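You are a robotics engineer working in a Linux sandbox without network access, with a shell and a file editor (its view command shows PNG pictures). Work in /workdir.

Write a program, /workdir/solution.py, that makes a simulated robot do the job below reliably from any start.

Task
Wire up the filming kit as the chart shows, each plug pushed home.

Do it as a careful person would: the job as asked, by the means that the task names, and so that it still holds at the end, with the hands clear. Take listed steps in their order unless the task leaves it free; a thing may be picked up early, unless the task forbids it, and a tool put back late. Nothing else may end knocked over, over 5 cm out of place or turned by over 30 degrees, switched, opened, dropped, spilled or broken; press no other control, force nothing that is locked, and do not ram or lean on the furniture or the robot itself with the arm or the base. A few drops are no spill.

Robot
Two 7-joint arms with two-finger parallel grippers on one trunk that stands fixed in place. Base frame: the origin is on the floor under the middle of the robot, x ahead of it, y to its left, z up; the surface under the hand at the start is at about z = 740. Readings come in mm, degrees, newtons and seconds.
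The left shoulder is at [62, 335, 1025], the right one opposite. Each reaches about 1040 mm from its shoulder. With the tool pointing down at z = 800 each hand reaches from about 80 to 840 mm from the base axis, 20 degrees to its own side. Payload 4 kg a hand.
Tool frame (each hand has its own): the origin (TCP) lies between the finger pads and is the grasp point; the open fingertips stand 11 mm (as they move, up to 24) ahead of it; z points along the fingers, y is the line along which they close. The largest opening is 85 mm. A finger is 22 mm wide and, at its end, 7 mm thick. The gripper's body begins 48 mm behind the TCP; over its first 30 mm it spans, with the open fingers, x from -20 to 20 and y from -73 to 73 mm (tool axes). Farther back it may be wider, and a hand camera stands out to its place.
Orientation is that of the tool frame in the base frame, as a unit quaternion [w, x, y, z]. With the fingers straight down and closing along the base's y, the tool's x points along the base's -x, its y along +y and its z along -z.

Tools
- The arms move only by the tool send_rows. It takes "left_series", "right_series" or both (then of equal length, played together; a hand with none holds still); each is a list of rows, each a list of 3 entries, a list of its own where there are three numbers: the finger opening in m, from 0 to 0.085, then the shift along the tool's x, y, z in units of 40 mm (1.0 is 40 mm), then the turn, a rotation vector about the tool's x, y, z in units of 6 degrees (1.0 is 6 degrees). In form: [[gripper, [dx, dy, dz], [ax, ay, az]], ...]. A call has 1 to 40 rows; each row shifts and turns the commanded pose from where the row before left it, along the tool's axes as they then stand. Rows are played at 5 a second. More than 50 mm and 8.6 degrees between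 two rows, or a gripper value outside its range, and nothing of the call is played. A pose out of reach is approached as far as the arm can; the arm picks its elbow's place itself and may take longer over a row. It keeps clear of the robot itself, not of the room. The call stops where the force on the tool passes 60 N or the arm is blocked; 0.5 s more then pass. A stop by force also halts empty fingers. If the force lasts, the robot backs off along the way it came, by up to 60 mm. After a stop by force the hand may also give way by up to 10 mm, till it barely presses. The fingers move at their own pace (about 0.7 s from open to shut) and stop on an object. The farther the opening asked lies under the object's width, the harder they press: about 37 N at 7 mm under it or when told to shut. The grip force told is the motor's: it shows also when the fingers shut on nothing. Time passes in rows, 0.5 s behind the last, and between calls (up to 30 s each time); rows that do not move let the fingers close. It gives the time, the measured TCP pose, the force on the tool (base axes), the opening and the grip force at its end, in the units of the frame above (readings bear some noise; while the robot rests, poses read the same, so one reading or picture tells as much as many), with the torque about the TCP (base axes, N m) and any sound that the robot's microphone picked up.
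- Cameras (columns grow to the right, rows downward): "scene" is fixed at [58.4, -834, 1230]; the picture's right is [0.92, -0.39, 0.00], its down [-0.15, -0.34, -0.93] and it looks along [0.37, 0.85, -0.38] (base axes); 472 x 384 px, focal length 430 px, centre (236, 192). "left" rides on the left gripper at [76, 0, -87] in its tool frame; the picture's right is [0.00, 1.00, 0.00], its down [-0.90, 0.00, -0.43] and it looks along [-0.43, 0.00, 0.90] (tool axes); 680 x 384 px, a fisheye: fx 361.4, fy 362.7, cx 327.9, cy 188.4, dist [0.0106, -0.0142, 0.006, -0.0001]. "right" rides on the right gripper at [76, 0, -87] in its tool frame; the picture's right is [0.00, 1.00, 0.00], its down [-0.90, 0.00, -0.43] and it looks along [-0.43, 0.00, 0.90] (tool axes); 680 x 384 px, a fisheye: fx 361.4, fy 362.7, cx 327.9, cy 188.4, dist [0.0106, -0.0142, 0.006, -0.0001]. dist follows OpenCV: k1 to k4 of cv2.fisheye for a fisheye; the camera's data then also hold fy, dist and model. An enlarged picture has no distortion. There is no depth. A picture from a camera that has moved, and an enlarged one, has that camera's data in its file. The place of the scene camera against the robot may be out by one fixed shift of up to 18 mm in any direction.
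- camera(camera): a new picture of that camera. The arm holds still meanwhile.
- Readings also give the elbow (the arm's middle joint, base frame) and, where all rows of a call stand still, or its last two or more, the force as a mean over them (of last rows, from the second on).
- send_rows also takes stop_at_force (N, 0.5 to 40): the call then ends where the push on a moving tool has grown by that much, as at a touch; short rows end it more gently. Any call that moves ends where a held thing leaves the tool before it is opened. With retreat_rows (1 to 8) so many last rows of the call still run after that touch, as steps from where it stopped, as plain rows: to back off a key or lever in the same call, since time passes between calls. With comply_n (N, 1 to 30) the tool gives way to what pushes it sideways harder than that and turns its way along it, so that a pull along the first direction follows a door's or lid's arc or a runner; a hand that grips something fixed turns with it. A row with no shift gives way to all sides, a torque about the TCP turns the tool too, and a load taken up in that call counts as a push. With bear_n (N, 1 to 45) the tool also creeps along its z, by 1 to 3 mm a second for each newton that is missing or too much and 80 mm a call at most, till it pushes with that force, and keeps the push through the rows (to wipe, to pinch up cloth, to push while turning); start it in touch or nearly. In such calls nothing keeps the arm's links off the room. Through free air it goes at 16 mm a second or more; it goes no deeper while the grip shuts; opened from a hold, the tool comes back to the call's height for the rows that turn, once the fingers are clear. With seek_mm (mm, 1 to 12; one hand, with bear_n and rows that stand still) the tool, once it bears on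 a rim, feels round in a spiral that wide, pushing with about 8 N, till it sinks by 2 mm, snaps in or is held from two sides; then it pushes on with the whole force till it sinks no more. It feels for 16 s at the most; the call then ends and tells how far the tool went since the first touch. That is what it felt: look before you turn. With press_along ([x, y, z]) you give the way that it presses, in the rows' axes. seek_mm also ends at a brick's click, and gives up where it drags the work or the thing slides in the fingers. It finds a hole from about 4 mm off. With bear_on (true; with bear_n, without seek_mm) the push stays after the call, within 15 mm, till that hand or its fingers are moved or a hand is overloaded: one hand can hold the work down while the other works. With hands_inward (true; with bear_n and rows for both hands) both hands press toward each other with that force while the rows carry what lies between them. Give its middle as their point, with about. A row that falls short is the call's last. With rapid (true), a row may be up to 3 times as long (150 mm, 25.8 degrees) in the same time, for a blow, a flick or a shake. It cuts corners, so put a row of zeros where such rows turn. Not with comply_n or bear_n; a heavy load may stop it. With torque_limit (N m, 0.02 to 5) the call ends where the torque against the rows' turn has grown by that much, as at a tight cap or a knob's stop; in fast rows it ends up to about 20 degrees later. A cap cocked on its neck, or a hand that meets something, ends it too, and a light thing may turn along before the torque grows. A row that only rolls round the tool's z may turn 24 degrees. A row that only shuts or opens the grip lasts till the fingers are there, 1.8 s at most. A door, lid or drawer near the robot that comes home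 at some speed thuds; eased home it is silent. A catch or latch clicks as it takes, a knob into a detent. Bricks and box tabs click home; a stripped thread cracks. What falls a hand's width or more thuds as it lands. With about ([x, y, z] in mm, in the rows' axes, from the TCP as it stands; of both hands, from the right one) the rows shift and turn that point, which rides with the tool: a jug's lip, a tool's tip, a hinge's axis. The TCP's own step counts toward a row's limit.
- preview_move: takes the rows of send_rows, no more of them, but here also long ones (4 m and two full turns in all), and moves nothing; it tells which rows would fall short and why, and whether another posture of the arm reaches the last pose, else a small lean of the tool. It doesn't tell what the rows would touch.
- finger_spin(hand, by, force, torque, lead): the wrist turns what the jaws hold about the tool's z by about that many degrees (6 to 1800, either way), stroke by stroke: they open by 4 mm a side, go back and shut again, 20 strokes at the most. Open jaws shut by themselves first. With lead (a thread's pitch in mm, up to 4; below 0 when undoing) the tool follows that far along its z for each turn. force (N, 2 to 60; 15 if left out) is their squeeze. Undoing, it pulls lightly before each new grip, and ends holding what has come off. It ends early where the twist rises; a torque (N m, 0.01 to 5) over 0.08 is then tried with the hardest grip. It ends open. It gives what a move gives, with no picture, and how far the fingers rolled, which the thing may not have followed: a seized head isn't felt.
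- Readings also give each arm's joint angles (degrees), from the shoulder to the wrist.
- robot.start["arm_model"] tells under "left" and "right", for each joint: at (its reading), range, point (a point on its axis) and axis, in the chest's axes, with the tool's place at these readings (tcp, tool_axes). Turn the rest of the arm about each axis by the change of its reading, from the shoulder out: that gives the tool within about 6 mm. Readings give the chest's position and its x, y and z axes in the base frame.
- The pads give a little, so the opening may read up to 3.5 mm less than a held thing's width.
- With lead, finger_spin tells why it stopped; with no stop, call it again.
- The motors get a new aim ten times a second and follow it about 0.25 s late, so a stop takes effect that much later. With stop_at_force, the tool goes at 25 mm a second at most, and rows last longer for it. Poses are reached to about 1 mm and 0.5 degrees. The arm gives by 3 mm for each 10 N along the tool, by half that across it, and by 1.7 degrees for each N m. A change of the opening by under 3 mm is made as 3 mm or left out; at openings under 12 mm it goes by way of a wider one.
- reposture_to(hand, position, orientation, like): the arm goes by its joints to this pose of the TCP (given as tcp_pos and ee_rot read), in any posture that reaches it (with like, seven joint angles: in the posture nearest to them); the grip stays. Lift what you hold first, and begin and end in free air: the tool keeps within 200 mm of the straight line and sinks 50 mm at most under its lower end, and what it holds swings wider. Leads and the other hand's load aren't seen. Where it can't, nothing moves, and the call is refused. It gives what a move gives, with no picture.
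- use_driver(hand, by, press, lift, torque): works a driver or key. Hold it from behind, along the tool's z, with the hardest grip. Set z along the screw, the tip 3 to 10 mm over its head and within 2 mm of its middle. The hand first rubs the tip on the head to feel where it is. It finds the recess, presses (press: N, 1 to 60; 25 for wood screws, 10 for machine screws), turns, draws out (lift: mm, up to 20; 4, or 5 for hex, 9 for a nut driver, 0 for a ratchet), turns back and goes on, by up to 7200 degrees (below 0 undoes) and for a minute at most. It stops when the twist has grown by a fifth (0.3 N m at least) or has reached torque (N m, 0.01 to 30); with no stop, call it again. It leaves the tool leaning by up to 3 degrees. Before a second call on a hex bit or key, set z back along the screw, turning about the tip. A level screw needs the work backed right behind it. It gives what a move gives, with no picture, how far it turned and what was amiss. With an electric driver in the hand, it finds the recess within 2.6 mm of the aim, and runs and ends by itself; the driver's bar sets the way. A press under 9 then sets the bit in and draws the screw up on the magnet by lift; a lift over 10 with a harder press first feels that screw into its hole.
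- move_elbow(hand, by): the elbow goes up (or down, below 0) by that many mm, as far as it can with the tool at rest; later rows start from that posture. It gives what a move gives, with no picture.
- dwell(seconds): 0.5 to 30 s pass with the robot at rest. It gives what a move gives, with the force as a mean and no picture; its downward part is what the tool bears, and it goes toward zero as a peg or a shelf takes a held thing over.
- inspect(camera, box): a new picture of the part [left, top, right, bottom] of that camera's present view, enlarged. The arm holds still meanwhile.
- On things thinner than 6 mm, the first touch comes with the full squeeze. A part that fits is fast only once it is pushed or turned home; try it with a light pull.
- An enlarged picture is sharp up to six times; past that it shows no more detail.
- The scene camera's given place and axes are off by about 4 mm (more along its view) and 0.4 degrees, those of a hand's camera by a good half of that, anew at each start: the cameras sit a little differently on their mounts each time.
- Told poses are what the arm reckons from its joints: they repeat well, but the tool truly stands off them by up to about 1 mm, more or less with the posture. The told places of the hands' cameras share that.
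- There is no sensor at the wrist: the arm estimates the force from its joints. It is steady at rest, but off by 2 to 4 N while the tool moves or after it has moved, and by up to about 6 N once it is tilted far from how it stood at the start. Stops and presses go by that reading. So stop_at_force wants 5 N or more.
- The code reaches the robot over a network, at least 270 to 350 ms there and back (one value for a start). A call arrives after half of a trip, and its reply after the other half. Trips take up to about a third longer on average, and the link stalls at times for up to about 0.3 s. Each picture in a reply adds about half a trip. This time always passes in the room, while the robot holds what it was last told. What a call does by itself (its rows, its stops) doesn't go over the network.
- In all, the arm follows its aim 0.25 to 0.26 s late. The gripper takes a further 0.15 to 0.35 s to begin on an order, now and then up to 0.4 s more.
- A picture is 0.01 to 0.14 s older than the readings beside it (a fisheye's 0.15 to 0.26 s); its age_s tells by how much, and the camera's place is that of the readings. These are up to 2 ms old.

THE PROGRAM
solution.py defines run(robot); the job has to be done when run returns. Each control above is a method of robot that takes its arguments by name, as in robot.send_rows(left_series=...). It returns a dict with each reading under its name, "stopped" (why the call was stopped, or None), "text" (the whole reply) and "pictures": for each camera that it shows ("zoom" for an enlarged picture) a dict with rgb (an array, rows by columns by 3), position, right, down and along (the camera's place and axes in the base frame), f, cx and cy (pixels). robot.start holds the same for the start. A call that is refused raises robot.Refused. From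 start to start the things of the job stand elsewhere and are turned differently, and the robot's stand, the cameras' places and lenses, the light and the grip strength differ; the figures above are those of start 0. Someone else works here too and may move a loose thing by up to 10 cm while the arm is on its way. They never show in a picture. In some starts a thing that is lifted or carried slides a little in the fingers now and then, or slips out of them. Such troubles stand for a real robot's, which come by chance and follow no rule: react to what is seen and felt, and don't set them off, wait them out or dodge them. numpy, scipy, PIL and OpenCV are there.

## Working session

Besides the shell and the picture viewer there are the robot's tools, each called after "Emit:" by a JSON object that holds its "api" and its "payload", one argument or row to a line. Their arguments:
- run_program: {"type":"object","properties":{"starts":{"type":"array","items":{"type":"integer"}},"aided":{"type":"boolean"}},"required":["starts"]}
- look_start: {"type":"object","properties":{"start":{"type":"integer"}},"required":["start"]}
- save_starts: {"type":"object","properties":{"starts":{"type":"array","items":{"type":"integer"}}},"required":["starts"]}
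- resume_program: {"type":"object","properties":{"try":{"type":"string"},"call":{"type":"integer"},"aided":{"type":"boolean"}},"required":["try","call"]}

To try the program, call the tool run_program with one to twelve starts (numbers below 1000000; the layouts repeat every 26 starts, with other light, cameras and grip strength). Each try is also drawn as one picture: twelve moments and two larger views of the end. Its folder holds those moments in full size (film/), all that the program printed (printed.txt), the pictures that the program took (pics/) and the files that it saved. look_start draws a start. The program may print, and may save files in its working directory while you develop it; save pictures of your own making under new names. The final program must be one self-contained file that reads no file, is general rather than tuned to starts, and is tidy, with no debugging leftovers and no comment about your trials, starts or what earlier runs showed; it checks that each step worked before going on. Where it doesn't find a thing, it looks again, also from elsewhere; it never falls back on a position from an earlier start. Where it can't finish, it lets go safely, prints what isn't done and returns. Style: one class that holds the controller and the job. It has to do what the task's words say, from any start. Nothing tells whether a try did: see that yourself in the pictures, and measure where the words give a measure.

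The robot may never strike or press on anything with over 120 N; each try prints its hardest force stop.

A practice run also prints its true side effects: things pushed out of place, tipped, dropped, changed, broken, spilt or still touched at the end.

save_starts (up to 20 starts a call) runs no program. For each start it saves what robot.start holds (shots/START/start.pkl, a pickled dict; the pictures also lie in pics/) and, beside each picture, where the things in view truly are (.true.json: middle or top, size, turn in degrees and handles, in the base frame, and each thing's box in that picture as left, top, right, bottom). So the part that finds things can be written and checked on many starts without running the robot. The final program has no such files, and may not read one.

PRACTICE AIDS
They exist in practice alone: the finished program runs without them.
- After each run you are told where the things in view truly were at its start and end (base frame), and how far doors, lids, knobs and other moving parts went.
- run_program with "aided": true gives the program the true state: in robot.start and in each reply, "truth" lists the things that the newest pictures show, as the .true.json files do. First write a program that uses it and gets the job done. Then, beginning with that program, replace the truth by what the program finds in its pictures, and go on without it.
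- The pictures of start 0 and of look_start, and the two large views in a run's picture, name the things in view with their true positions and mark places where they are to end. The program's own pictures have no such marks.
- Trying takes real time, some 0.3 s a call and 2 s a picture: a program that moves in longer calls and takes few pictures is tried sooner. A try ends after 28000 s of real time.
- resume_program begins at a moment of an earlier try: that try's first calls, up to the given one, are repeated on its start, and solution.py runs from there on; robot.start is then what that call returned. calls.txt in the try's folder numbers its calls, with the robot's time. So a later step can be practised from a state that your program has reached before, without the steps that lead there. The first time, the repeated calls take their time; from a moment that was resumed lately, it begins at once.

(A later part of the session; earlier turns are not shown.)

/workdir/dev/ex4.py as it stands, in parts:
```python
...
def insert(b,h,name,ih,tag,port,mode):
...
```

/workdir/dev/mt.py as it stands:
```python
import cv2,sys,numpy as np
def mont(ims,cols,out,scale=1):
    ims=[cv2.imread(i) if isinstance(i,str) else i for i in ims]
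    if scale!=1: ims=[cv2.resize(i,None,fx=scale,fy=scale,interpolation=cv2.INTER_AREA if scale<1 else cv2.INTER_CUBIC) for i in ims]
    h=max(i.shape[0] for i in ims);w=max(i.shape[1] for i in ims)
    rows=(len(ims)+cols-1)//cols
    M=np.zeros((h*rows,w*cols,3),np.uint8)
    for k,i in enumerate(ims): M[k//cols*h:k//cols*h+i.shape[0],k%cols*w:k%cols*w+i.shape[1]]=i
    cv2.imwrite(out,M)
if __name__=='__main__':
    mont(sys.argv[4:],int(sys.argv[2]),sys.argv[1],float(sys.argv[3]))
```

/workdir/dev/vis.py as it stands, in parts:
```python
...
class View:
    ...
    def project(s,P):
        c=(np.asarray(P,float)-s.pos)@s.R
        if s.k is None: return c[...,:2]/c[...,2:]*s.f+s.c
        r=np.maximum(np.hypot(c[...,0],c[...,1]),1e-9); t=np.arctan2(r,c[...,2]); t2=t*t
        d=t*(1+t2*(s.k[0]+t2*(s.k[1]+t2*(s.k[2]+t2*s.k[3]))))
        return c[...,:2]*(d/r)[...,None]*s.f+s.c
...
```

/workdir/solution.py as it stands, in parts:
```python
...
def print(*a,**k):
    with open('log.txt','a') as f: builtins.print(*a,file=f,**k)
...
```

```bash
cd /workdir; ls; ls dev runs; wc -l dev/*.py; cat dev/vis.py dev/base.py
```

```text
dev
pics
runs
shots
solution.py
start0
v
dev:
base.py
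ex1.py
ex2.py
ex3.py
ex4.py
ex5.py
fit.py
kin.py
mont.py
mont2.py
mt.py
pk.py
t1.py
t2.py
t3.py
t4.py
t5.py
vis.py

runs:
003_start0
004_start0
005_start0
006_start0
007_start1
007_start4
008_start0
008_start11
008_start12
008_start15
008_start17
008_start19
008_start2
008_start25
008_start3
008_start6
008_start7
008_start9
   61 dev/base.py
   14 dev/ex1.py
   46 dev/ex2.py
   40 dev/ex3.py
   57 dev/ex4.py
   28 dev/ex5.py
   62 dev/fit.py
   30 dev/kin.py
   12 dev/mont.py
   15 dev/mont2.py
   11 dev/mt.py
    4 dev/pk.py
   24 dev/t1.py
   25 dev/t2.py
   14 dev/t3.py
    7 dev/t4.py
   13 dev/t5.py
   76 dev/vis.py
  539 total
import numpy as np, cv2, pickle
from scipy.optimize import least_squares
from scipy.ndimage import map_coordinates
class View:
    def __init__(s,pic):
        s.rgb=pic['rgb']; s.pos=np.array(pic['position'],float)
        s.R=np.array([pic['right'],pic['down'],pic['along']],float).T
        s.f=np.array([pic['f'],pic.get('fy',pic['f'])]); s.c=np.array([pic['cx'],pic['cy']])
        s.k=np.array(pic['dist']) if pic.get('model')=='fisheye' else None
    def project(s,P):
        c=(np.asarray(P,float)-s.pos)@s.R
        if s.k is None: return c[...,:2]/c[...,2:]*s.f+s.c
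        r=np.maximum(np.hypot(c[...,0],c[...,1]),1e-9); t=np.arctan2(r,c[...,2]); t2=t*t
        d=t*(1+t2*(s.k[0]+t2*(s.k[1]+t2*(s.k[2]+t2*s.k[3]))))
        return c[...,:2]*(d/r)[...,None]*s.f+s.c
    def rays(s,uv):
        m=(np.asarray(uv,float)-s.c)/s.f
        if s.k is None: c=np.concatenate([m,np.ones_like(m[...,:1])],-1)
        else:
            d=np.maximum(np.linalg.norm(m,axis=-1,keepdims=True),1e-9); t=d
            for _ in range(5):
                t2=t*t; t=d/(1+t2*(s.k[0]+t2*(s.k[1]+t2*(s.k[2]+t2*s.k[3]))))
            c=np.concatenate([m/d*np.sin(t),np.cos(t)],-1)
        return c@s.R.T
    def on_plane(s,uv,axis,value):
        r=s.rays(uv); return s.pos+r*((value-s.pos[axis])/r[...,axis:axis+1])
    def sample(s,P):
        uv=s.project(P).astype(np.float32)
        return cv2.remap(s.rgb,uv[...,0],uv[...,1],cv2.INTER_LINEAR)

PLATE=np.array([28.0,18.0]); PORT_Z=790.0
def plate_blobs(v):
    g=cv2.GaussianBlur(cv2.cvtColor(v.rgb,cv2.COLOR_RGB2GRAY),(0,0),0.6)
    out=[]
    for th in (60,75,90,110,135,160):
        cs,_=cv2.findContours((g>th).astype(np.uint8),cv2.RETR_LIST,cv2.CHAIN_APPROX_NONE)
        for c in cs:
            if len(c)<24 or cv2.contourArea(c,True)>0: continue
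            uv=c[:,0].astype(float)
            if uv.min()<1 or uv[:,0].max()>g.shape[1]-2 or uv[:,1].max()>g.shape[0]-2: continue
            r=v.rays(uv.mean(0))
            if r[0]<0.2 or r[2]>-0.1: continue
            x=v.on_plane(uv.mean(0),2,PORT_Z)[0]
            P=v.on_plane(uv,0,x)[:,1:]; lo,hi=P.min(0),P.max(0)
            size=hi-lo
            if np.any(np.abs(size/PLATE-1)>0.22): continue
            if cv2.contourArea(P.astype(np.float32))<0.83*size.prod(): continue
            out.append(np.r_[x,(lo+hi)/2])
    res=[]
    while out:
        near=[p for p in out if np.linalg.norm(p-out[0])<12]; out=[p for p in out if np.linalg.norm(p-out[0])>=12]
        res.append(np.median(near,0))
    return sorted(res,key=lambda p:-p[1])
def plate_pts(par,ab):
    a=np.radians(par[3]); side=np.array([-np.sin(a),np.cos(a),0])
    return par[:3]+ab[...,:1]*side+ab[...,1:]*np.array([0,0,1.])
def fit_plate(v,p,yaw=0.0):
    g=cv2.GaussianBlur(cv2.cvtColor(v.rgb,cv2.COLOR_RGB2GRAY).astype(np.float32),(0,0),1.0)
    w,h=PLATE/2; ab=[];nn=[]
    for sg in(-1,1):
        ab+=[(a,sg*h) for a in np.linspace(3-w,w-3,24)]+[(sg*w,b) for b in np.linspace(3-h,h-3,24)]
        nn+=[(0,sg)]*24+[(sg,0)]*24
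    ab=np.array(ab);nn=np.array(nn,float); par=np.r_[p,yaw]
    for reach in(3.0,1.2,0.7):
        t=np.linspace(-reach,reach,61)
        uv=v.project(plate_pts(par,ab[:,None]+t[None,:,None]*nn[:,None]))
        prof=map_coordinates(g,[uv[...,1],uv[...,0]],order=1,mode='nearest')
        drop=np.maximum(prof[:,:-1]-prof[:,1:],0); wgt=np.maximum(drop-0.4*drop.max(1,keepdims=True),0)+1e-9
        off=(wgt*(t[1:]+t[:-1])/2).sum(1)/wgt.sum(1)
        rays=v.rays(v.project(plate_pts(par,ab+off[:,None]*nn)))
        def res(q):
            a=np.radians(q[3]); n=np.array([np.cos(a),np.sin(a),0]); side=np.array([-n[1],n[0],0])
            P=v.pos+rays*(((q[:3]-v.pos)@n)/(rays@n))[:,None]-q[:3]
            return ((np.c_[P@side,P[:,2]]-ab)*nn).sum(1)
        sol=least_squares(res,par,loss='cauchy',f_scale=reach/8); par=sol.x
    return par,np.mean(np.abs(sol.fun)<0.15),np.median(np.abs(sol.fun))
import numpy as np, cv2, pickle
from scipy.spatial.transform import Rotation as Rot
np.set_printoptions(suppress=True,linewidth=200)
def quat_R(q): return Rot.from_quat([q[1],q[2],q[3],q[0]]).as_matrix()
def R_quat(R):
    x,y,z,w=Rot.from_matrix(R).as_quat(); return [float(w),float(x),float(y),float(z)]
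def tool_R(yaw,tilt):
    return Rot.from_euler('z',yaw,degrees=True).as_matrix()@Rot.from_euler('y',180-tilt,degrees=True).as_matrix()
def wrap(a): return (a+180)%360-180
def sols(h,p,R,psi):
    sg=1 if h=='left' else -1
    S=np.array([60,sg*335,1025.]); L1,L2,L3=420.8,314.3,309.5
    W=p-R[:,2]*L3; d=W-S; n=np.linalg.norm(d); u=d/n
    a=(L1**2-L2**2+n*n)/(2*n); r=np.sqrt(max(0,L1**2-a*a))
    up=np.array([0,0,1.])-u[2]*u; up/=np.linalg.norm(up); side=np.cross(up,u)
    E=S+a*u+r*(np.cos(np.radians(psi))*up+sg*np.sin(np.radians(psi))*side)
    z1=(E-S)/L1; z2=(W-E)/L2; y=np.cross(z1,z2); j4=np.degrees(np.arctan2(np.linalg.norm(y),z1@z2)); y/=np.linalg.norm(y)
    R3=np.c_[np.cross(y,z1),y,z1]; e=Rot.from_matrix(R3).as_euler('ZYZ',degrees=True)
    R4=np.c_[np.cross(y,z2),y,z2]; w=Rot.from_matrix(R4.T@R@np.diag([-1,-1,1])).as_euler('ZYZ',degrees=True)
    return np.array([-sg*e[0],e[1],sg*e[2],j4,wrap(sg*w[0]+180),-w[1],wrap(sg*w[2]+180)])
class B:
    def __init__(s,robot):
        s.r=robot; s.last=robot.start; s.n=0
        s.g={h:min(0.085,robot.start[h+'_width']/1000) for h in('left','right')}
        s.cmd={h:s.pose(h) for h in s.g}
    def pose(s,h): return np.array(s.last[h+'_tcp_pos'],float),quat_R(s.last[h+'_ee_rot'])
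    def home(s,h,p=None,R=None):
        sg=1 if h=='left' else -1
        p=np.array([420,sg*330,1100.]) if p is None else np.array(p,float);R=tool_R(0,10) if R is None else R
        s.last=s.r.reposture_to(hand=h,position=p.tolist(),orientation=R_quat(R),like=sols(h,p,R,35).tolist()); s.cmd[h]=(p,R); s.show(h,'home')
    def rows(s,h,p,R,step=40,ast=8,g=None):
        p0,R0=s.cmd[h]
        rv=Rot.from_matrix(R0.T@R).as_rotvec()
        n=int(max(1,np.ceil(np.linalg.norm(p-p0)/step),np.ceil(np.degrees(np.linalg.norm(rv))/ast)))
        if g is not None: s.g[h]=g
        out=[];Rc=R0
        for i in range(n):
            out.append([s.g[h],(Rc.T@(p-p0)/n/40).tolist(),(np.degrees(rv)/n/6).tolist()])
            Rc=Rc@Rot.from_rotvec(rv/n).as_matrix()
        return out
    def show(s,h,tag):
        q,Q=s.pose(h);p,R=s.cmd[h];L=s.last
        extra=[l for l in L['text'].split('\n') if not l.startswith(('left','right','chest','clock'))]
        print(L['clock'],h,tag,p.round(1),'err',(q-p).round(1),np.degrees(Rot.from_matrix(Q@R.T).as_rotvec()).round(1),'F',L[h+'_ft_force'],'w',L[h+'_width'],L[h+'_gripper_force'],np.round(L[h+'_joint angles']),extra)
    def go(s,h,p,R=None,step=40,g=None,hold=0,**kw):
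        p=np.array(p,float); R=s.cmd[h][1] if R is None else R
        rows=s.rows(h,p,R,step,g=g)+[[s.g[h],[0,0,0],[0,0,0]]]*hold
        s.last=s.r.send_rows(**{h+'_series':rows},**kw); s.cmd[h]=(p,R); s.show(h,'go')
        if s.last['stopped'] or 'bear_n' in kw: s.cmd[h]=(s.pose(h)[0],R)
        return s.last
    def save(s,name,rep):
        pickle.dump(dict(rep,state={k:v for k,v in s.last.items() if k!='pictures'}),open(name+'.pkl','wb'))
    def zoom(s,h,P,half,name=None):
        p,R=s.pose(h)
        cam=dict(rgb=None,position=p+R@[76,0,-87],right=R[:,1],down=R@[-.902,0,-.431],along=R@[-.431,0,.902],f=361.4,fy=362.7,cx=328,cy=188.4,model='fisheye',dist=[0.0106,-0.0142,0.006,0])
        u,v=View(cam).project(P)
        r=s.r.inspect(camera=h,box=[int(u-half),int(v-half),int(u+half),int(v+half)])
        if name: s.save(name,r)
        return View(r['pictures']['zoom'])
def heading(yaw): return np.array([np.cos(np.radians(yaw)),np.sin(np.radians(yaw)),0])
UP=np.array([0,0,1.])
```

```bash
cd /workdir; cat dev/fit.py dev/ex4.py dev/ex5.py dev/pk.py; nproc; free -g
```

```text
from scipy.spatial.transform import Rotation as Rot
KINDS={'yellow':dict(tip=14.0,wide=12.0,thick=12.0,round=True),'red':dict(tip=10.0,wide=12.0,thick=12.0,round=True),
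       'white':dict(tip=6.5,wide=14.0,thick=9.0,round=False),'blue':dict(tip=9.0,wide=21.0,thick=12.0,round=False)}
def ring(u,r,n=24):
    a=np.arange(n)*2*np.pi/n
    return np.c_[np.full(n,u),r*np.cos(a),r*np.sin(a)]
def plug_parts(name,rr=1.5,r0=3.75,r1=3.0,R=5.95):
    k=KINDS[name]
    if k['round']: body=np.vstack([ring(15,R),ring(-14.2,R),ring(-15,R-0.8)])
    else:
        dirs=np.array([(a,b,c) for a in(0,1,2) for b in(0,1,2) for c in(0,1,2) if a+b+c],float); dirs/=np.linalg.norm(dirs,axis=1)[:,None]
        one=np.array([15,k['wide']/2,k['thick']/2])-rr+rr*dirs
        body=np.vstack([one*[a,b,c] for a in(-1,1) for b in(-1,1) for c in(-1,1)])
    return [body,np.vstack([ring(-15,r0),ring(-25,r1)]),np.vstack([ring(-25,2.6),ring(-45,4.5)])]
def colour_map(rgb,name):
    r,g,b=np.moveaxis(cv2.GaussianBlur(rgb,(0,0),1.0).astype(np.float32),-1,0)
    if name=='red': return (r-np.maximum(g,b))/(r+25)
    if name=='yellow': return (np.minimum(r,g*1.3)-b)/(r+25)
    if name=='blue': return (b-r)/(b+25)
    return np.log(r+10)
def outline(v,parts,c,R,n=140):
    uvs=[v.project(c+P@R.T).astype(np.float32) for P in parts]
    idx=[cv2.convexHull(u,returnPoints=False)[:,0] for u in uvs]
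    pts=[];nrm=[];part=[]
    px=v.f[0]/np.linalg.norm(c-v.pos)
    for k in(0,1):
        i=np.r_[idx[k],idx[k][0]]; q=uvs[k][i]; seg=np.diff(q,axis=0); ln=np.linalg.norm(seg,axis=1); s=np.r_[0,np.cumsum(ln)]
        t=np.arange(0.3,s[-1]/px,0.7)*px; j=np.searchsorted(s,t)-1; f=((t-s[j])/ln[j])[:,None]
        P=parts[k][i[j]]*(1-f)+parts[k][i[j+1]]*f; uv=q[j]*(1-f)+q[j+1]*f
        N=np.c_[seg[j,1],-seg[j,0]]/ln[j,None]; N*=np.sign(((uv-q.mean(0))*N).sum(1))[:,None]
        keep=np.ones(len(t),bool)
        for m in range(3):
            if m!=k: keep&=np.array([cv2.pointPolygonTest(uvs[m][idx[m]],(float(a),float(b)),True) for a,b in uv])<-0.5*px
        pts.append(P[keep]);nrm.append(N[keep]);part.append(np.full(keep.sum(),k))
    return np.vstack(pts),np.vstack(nrm),np.concatenate(part)
def fit_plug(v,name,c,R,sigma,hide=None,parts=None,reaches=(4,2.5,1.5,0.8,0.5),dbg=None):
    parts=parts or plug_parts(name); M=colour_map(v.rgb,name); sigma=np.array(sigma,float)
    pose=lambda q:(c+R@q[:3],R@Rot.from_rotvec(np.radians(q[3:])).as_matrix())
    q=np.zeros(6); px=v.f[0]/np.linalg.norm(c-v.pos)
    for reach in reaches:
        cc,RR=pose(q); P,N,part=outline(v,parts,cc,RR)
        uv=v.project(cc+P@RR.T)
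        if hide is not None:
            k=~hide(P,N,part,RR); P,N,uv=P[k],N[k],uv[k]
        t=np.arange(-reach*px,reach*px,0.5); line=uv[:,None]+t[None,:,None]*N[:,None]
        prof=map_coordinates(M,[line[...,1],line[...,0]],order=1,mode='nearest')
        w=max(2,int(reach*px/4)); drop=prof[:,:-w]-prof[:,w:]; tt=(t[:-w]+t[w:])/2
        best=drop.argmax(1); top=drop.max(1)
        wg=np.maximum(drop-0.5*top[:,None],0)*(np.abs(tt-tt[best][:,None])<=w*0.5+1)+1e-9
        off=(wg*tt).sum(1)/wg.sum(1); good=top>0.05
        tgt=uv+off[:,None]*N; sc=reach/6
        def res(x):
            a,B=pose(x); e=((v.project(a+P@B.T)-tgt)*N).sum(1)[good]/px/sc
            return np.r_[np.sign(e)*np.sqrt(np.log1p(e*e)),x/sigma*2]
        q=least_squares(res,q,method='lm',max_nfev=200).x
    cc,RR=pose(q); e=((v.project(cc+P@RR.T)-tgt)*N).sum(1)/px
    if dbg is not None:
        im=v.rgb[:,:,::-1].copy()
        for a,ok in zip(v.project(cc+P@RR.T),good&(np.abs(e)<0.2)): cv2.circle(im,(int(round(a[0])),int(round(a[1]))),2,(0,255,0) if ok else (255,0,255),-1)
        dbg.append(im)
    return cc,RR,np.mean(good&(np.abs(e)<0.2)),e[good]
def in_fingers(P,N,part,R): return (part==0)&(np.abs(N[:,0])>0.7)&(P[:,0]>-13)&(P[:,0]<13)
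K=dict(yellow=(14,12,12),red=(10,12,12),white=(6.5,9,14),blue=(9,11.5,20))
def truth_plug(b,name,near):
    T=[t for t in b.r.camera(camera='scene')['truth'] if t['name']==name+' plug']
    print('   T',[(t['centre'],t['yaw'],t['tilt']) for t in T])
    return min(T,key=lambda t:np.linalg.norm(np.array(t['centre'][:2])-near))
def pick(b,h,name,near,dy=0,tilt=20):
    tip,thick,wide=K[name]; b.n+=1; tag=f'{b.n}{name}'
    t=truth_plug(b,name,near); yaw=wrap(t['yaw']+90); d=heading(yaw)
    c=np.array(t['centre'],float)+d*(10-tip)/2; c[2]=740+thick/2
    yaw+=dy; d=heading(yaw)
    R=tool_R(yaw,tilt); corner=c-11.5*d; corner[2]=741.2
    p=corner-R@[11,0,24.5]
    b.go(h,[p[0]-40,p[1],950],tool_R(yaw/2,tilt),g=(wide+18+abs(dy)*0.4)/1000); b.go(h,[p[0],p[1],950],R);  b.go(h,p+[0,0,50]); b.zoom(h,c,80,tag+'_hover'); b.go(h,p,step=6,stop_at_force=10)
    b.go(h,p,g=0.0)
    q,Q=b.pose(h)
    b.zoom(h,c,60,tag+'_shut')
    b.go(h,p+[-20,0,110],step=15)
    return Q.T@(c-q),tag
def insert(b,h,name,ih,tag,port,mode):
    tip=K[name][0]
    R=tool_R(0,20); d=heading(0)
    p=port-d*(15+tip+10)-R@ih
    b.go(h,p+[-50,0,90],R,step=20); q,Q=b.pose(h); b.zoom(h,q+Q@ih,60,tag+'_up')
    b.go(h,p+[-20,0,0],R,step=15); b.go(h,p,R,step=8); q,Q=b.pose(h)
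    b.zoom(h,q+Q@ih,60,tag+'_pre')
    truth_plug(b,name,port[:2])
    if mode=='rows':
        b.go(h,p+d*8,step=2)
        for k in range(20):
            b.go(h,b.cmd[h][0]+d*2,hold=2)
            if abs(b.last[h+'_ft_force'][0])>40: break
    elif mode=='stop':
        b.go(h,p+d*(10+tip+15),step=1,stop_at_force=40)
    else:
        b.go(h,p+d*8,step=2)
        b.go(h,b.cmd[h][0],hold=3,bear_n=40,seek_mm=4,press_along=(R.T@d).tolist())
    truth_plug(b,name,port[:2])
    q,Q=b.pose(h); b.zoom(h,q+Q@ih,60,tag+'_in')
    b.go(h,q,hold=2)
    b.go(h,b.cmd[h][0],g=(K[name][2]+16)/1000)
    b.go(h,b.cmd[h][0]+[-12,0,30],step=10)
    b.zoom(h,port-d*15,70,tag+'_done')
    truth_plug(b,name,port[:2])
    b.go(h,b.cmd[h][0]+[-40,0,130])
def run(robot):
    b=B(robot); b.home('left'); b.home('right'); h='right'
    P=lambda y: np.array([500,y,790.])
    def park(h):
        b.go(h,[420,330 if h=='left' else -330,1100],tool_R(0,10)); b.save(f'{b.n}over',robot.camera(camera=h))
    insert(b,h,'yellow',*pick(b,h,'yellow',[461,-221],dy=-45),P(-290),'rows')
    insert(b,h,'yellow',*pick(b,h,'yellow',[402,-214]),P(-450),'seek')
    park(h); h='left'
    insert(b,h,'blue',*pick(b,h,'blue',[443,2],dy=30),P(-240),'rows')
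    insert(b,h,'blue',*pick(b,h,'blue',[383,-9]),P(-130),'stop')
    insert(b,h,'white',*pick(b,h,'white',[341,71]),P(-60),'rows')
    insert(b,h,'white',*pick(b,h,'white',[289,108]),P(55),'seek')
    park(h)
def run(robot):
    b=B(robot); H={'left':1,'right':-1}
    truth=robot.camera(camera='scene')['truth']
    for h in sorted(H,key=lambda h:-abs(b.pose(h)[0][1])): b.home(h,[400,H[h]*300,1130],tool_R(0,10))
    pl=[]
    for h,sg in H.items():
        b.go(h,[400,sg*220,1030],tool_R(0,25))
        r=robot.camera(camera=h); b.save('survey_'+h,r); pl+=plate_blobs(View(r['pictures'][h]))
        b.save('surveyz_'+h,robot.inspect(camera=h,box=[60,0,600,384]))
    face=np.median([p[0] for p in pl]); y0=(max(p[1] for p in pl)+min(p[1] for p in pl))/2+7.5
    print('FACE',face,y0,len(pl))
    for h,sg in H.items():
        b.go(h,[face-110,y0+sg*220,1090],tool_R(0,-12))
        b.save('over_'+h,robot.camera(camera=h))
        b.save('overw_'+h,robot.inspect(camera=h,box=[60,0,600,384]))
        b.save('overz_'+h,robot.inspect(camera=h,box=[136,0,520,384]))
        b.go(h,[face-140,y0+sg*220,950],tool_R(0,-25))
        b.save('fing_'+h,robot.inspect(camera=h,box=[150,170,510,350]))
        b.save('fingl_'+h,robot.inspect(camera=h,box=[140,200,260,320]))
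        b.save('fingr_'+h,robot.inspect(camera=h,box=[400,200,520,320]))
        b.go(h,[400,sg*330,1100],tool_R(0,10))
    for h,names in(('left',('white','blue')),('right',('red','yellow'))):
        for name in names:
            t=min([t for t in truth if t['name']==name+' plug'],key=lambda t:t['centre'][0]); c=np.array(t['centre'],float); yaw=wrap(t['yaw']+90)
            if c[0]>face-90: continue
            R=tool_R(yaw,15)
            b.go(h,[c[0],c[1],980],R,g=0.04); b.go(h,c-heading(yaw)*5+[0,0,85]); b.zoom(h,c,90,'hover_'+name); b.go(h,[c[0],c[1],980])
        b.go(h,[400,H[h]*330,1100],tool_R(0,10))
import sys,pickle; sys.path.insert(0,'dev')
from mt import mont
ims=[list(pickle.load(open(f,'rb'))['pictures'].values())[0]['rgb'][:,:,::-1] if f.endswith('pkl') else f for f in sys.argv[4:]]
mont(ims,int(sys.argv[2]),sys.argv[1],float(sys.argv[3]))
2
               total        used        free      shared  buff/cache   available
Mem:               3           0           2           0           0           3
Swap:              0           0           0
```

```bash
cd /workdir; ls runs/008_start3; cat dev/mt.py; python3 dev/pk.py v/a.png 3 0.75 runs/008_start3/over_left.pkl runs/008_start3/overw_left.pkl runs/008_start3/overz_left.pkl runs/008_start3/over_right.pkl runs/008_start3/overw_right.pkl runs/008_start3/overz_right.pkl
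```

```text
calls.txt
film
film.png
fing_left.pkl
fing_right.pkl
fingl_left.pkl
fingl_right.pkl
fingr_left.pkl
fingr_right.pkl
hover_blue.pkl
hover_red.pkl
hover_white.pkl
hover_yellow.pkl
log.txt
over_left.pkl
over_right.pkl
overw_left.pkl
overw_right.pkl
overz_left.pkl
overz_right.pkl
pics
printed.txt
solution.py
survey_left.pkl
survey_right.pkl
surveyz_left.pkl
surveyz_right.pkl
import cv2,sys,numpy as np
def mont(ims,cols,out,scale=1):
    ims=[cv2.imread(i) if isinstance(i,str) else i for i in ims]
    if scale!=1: ims=[cv2.resize(i,None,fx=scale,fy=scale,interpolation=cv2.INTER_AREA if scale<1 else cv2.INTER_CUBIC) for i in ims]
    h=max(i.shape[0] for i in ims);w=max(i.shape[1] for i in ims)
    rows=(len(ims)+cols-1)//cols
    M=np.zeros((h*rows,w*cols,3),np.uint8)
    for k,i in enumerate(ims): M[k//cols*h:k//cols*h+i.shape[0],k%cols*w:k%cols*w+i.shape[1]]=i
    cv2.imwrite(out,M)
if __name__=='__main__':
    mont(sys.argv[4:],int(sys.argv[2]),sys.argv[1],float(sys.argv[3]))
```

View /workdir/v/a.png

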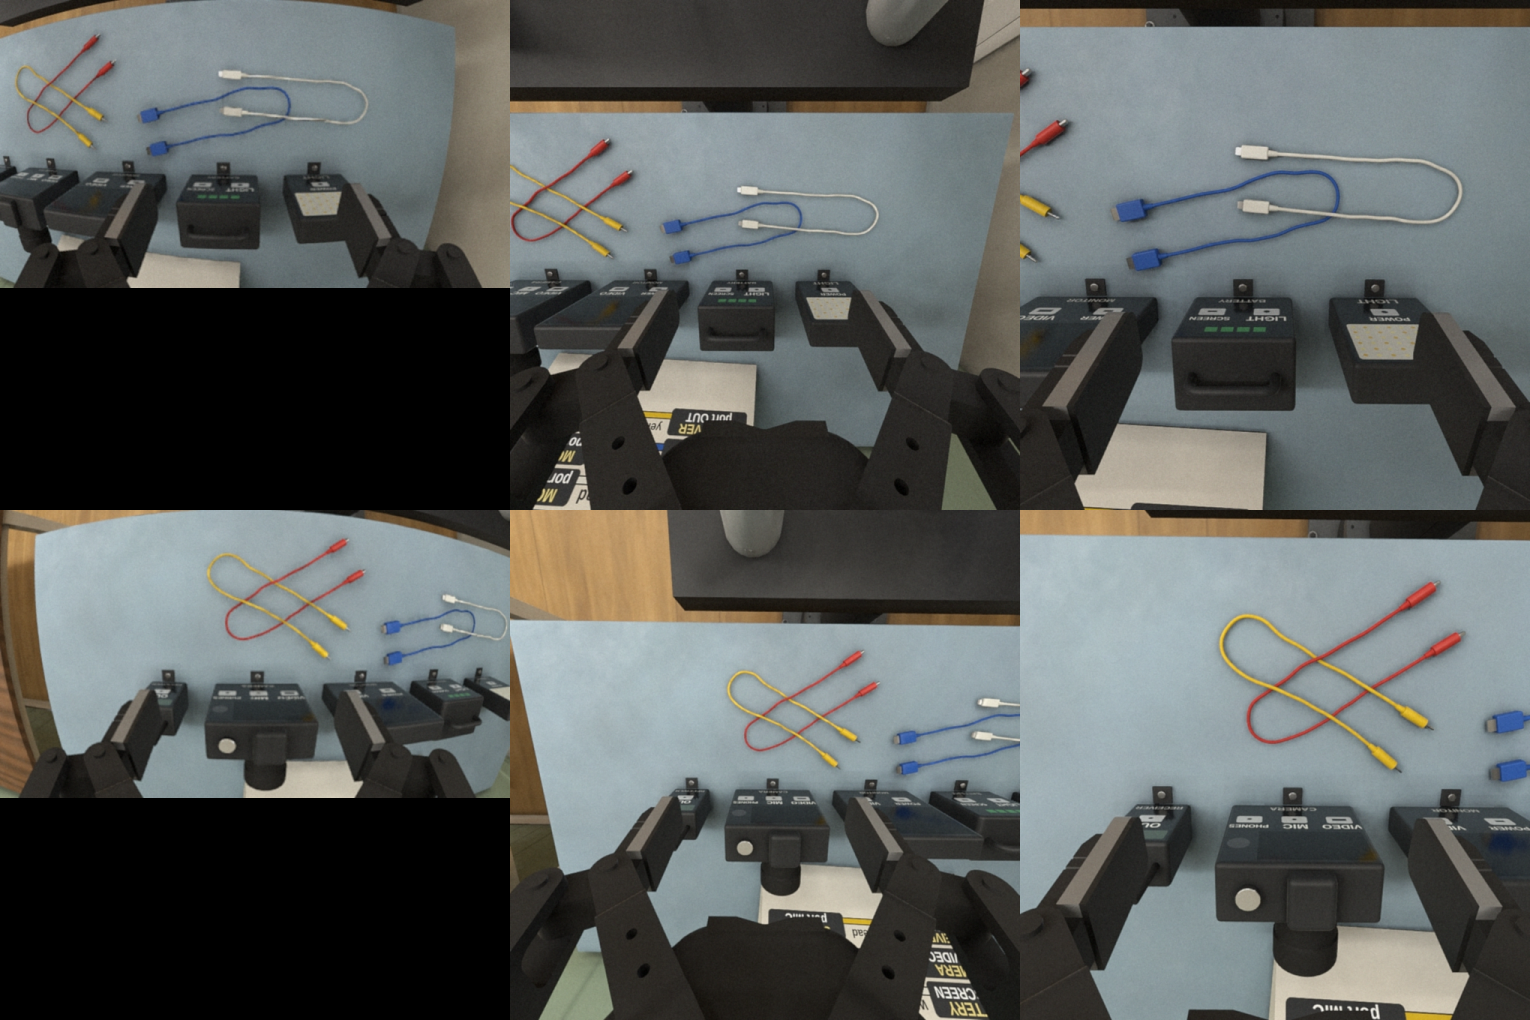

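```bash
cd /workdir; python3 - <<'E'
import pickle,sys,glob,json,numpy as np,cv2
sys.path.insert(0,'dev')
from vis import *
from mt import mont
zs={}
for f in glob.glob('shots/*/pics/*scene*.true.json')+glob.glob('shots/*/*scene*.true.json'):
    T=json.load(open(f)); T=T if isinstance(T,list) else list(T.values())[0]
    for t in T:
        if 'plug' in t['name']: zs.setdefault(t['name'],[]).append((t['centre'][2],t['tilt']))
for k,v in zs.items(): print(k,np.percentile(v,[0,10,50,90,100],axis=0).T)
ims=[]
for s in (3,7):
  for n in('white','blue','red','yellow'):
    try: r=pickle.load(open(f'runs/008_start{s}/hover_{n}.pkl','rb'))
    except: continue
    p=r['pictures']['zoom']; v=View(p)
    t=min([t for t in r['truth'] if t['name']==n+' plug'],key=lambda t:t['centre'][0]); u,w=v.project(t['centre']).astype(int)
    ims.append(p['rgb'][w-150:w+150,u-100:u+100,::-1])
print(t,p['f'],p['rgb'].shape)
mont(ims,4,'v/a.png',1.7)
E
```

```text
Traceback (most recent call last):
  File "<stdin>", line 8, in <module>
TypeError: 'float' object is not iterable
```

View /workdir/v/a.png

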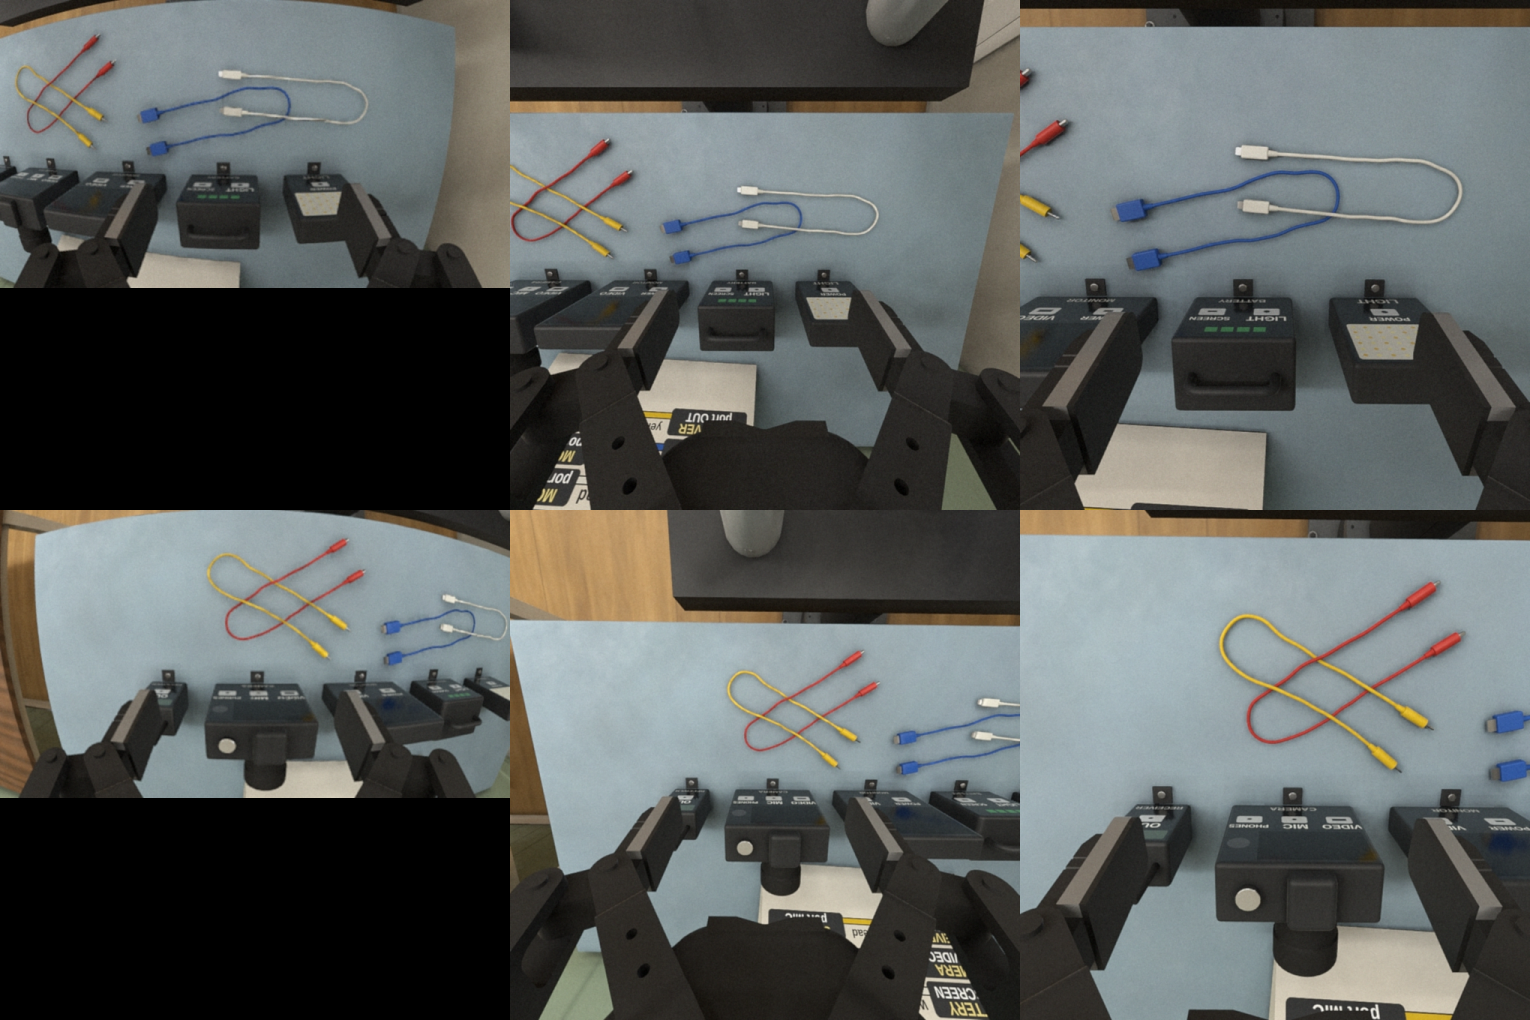

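```bash
cd /workdir; ls shots/3 shots/3/pics; head -c 700 shots/3/pics/*scene*.true.json; python3 - <<'E'
import pickle,sys,glob,json,numpy as np,cv2
sys.path.insert(0,'dev')
from vis import *
from mt import mont
zs={}
for f in glob.glob('shots/*/pics/*scene*.true.json'):
    J=json.load(open(f)); T=[v for v in J.values() if isinstance(v,list) and v and isinstance(v[0],dict)][0]
    for t in T:
        if 'plug' in t['name']: zs.setdefault(t['name'],[]).append((t['centre'][2],t['tilt']))
for k,v in zs.items(): print(k,np.percentile(v,[0,10,50,90,100],axis=0).T)
ims=[]
for s in (3,7):
  for n in('white','blue','red','yellow'):
    try: r=pickle.load(open(f'runs/008_start{s}/hover_{n}.pkl','rb'))
    except: continue
    p=r['pictures']['zoom']; v=View(p)
    t=min([t for t in r['truth'] if t['name']==n+' plug'],key=lambda t:t['centre'][0]); u,w=v.project(t['centre']).astype(int)
    ims.append(p['rgb'][w-150:w+150,u-100:u+100,::-1])
print(t,p['f'],p['rgb'].shape)
mont(ims,4,'v/b.png',1.5)
E
```

```text
shots/3:
pics
start.pkl

shots/3/pics:
000_left.json
000_left.png
000_left.true.json
000_right.json
000_right.png
000_right.true.json
000_scene.json
000_scene.png
000_scene.true.json
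{"time_s": 0.0, "things": [{"name": "red lead", "centre": [356.0, -254.0, 744.0], "corners": [[388.0, -344.0, 742.0], [421.0, -321.0, 742.0], [320.0, -144.0, 746.0], [270.0, -176.0, 746.0]], "top_z": 747.0, "box": [181, 308, 305, 367]}, {"name": "red plug", "centre": [257.0, -157.0, 746.0], "size": [12.0, 12.0, 50.0], "yaw": 35.0, "tilt": 90, "foot_top_z": [740.0, 752.0], "box": [159, 313, 182, 325]}, {"name": "red plug", "centre": [308.0, -124.0, 746.0], "size": [12.0, 12.0, 50.0], "yaw": 32.0, "tilt": 90, "foot_top_z": [740.0, 752.0], "box": [182, 299, 204, 310]}, {"name": "white lead", "centre": [369.0, 236.0, 743.0], "corners": [[392.0, 125.0, 745.0], [398.0, 326.0, 742.0], [358.0, 330.0red plug [[746. 746. 746. 746. 746.]
 [ 89.  90.  90.  90.  90.]]
white plug [[744. 744. 744. 744. 745.]
 [ 89.  90.  90.  90.  90.]]
blue plug [[746. 746. 746. 746. 746.]
 [ 89.  90.  90.  90.  90.]]
yellow plug [[746. 746. 746. 746. 746.]
 [ 89.  90.  90.  90.  90.]]
{'name': 'yellow plug', 'centre': [386.0, -188.0, 746.0], 'size': [12.0, 12.0, 54.0], 'yaw': 9.0, 'tilt': 90, 'foot_top_z': [740.0, 752.0]} 1279.0 (680, 680, 3)
```

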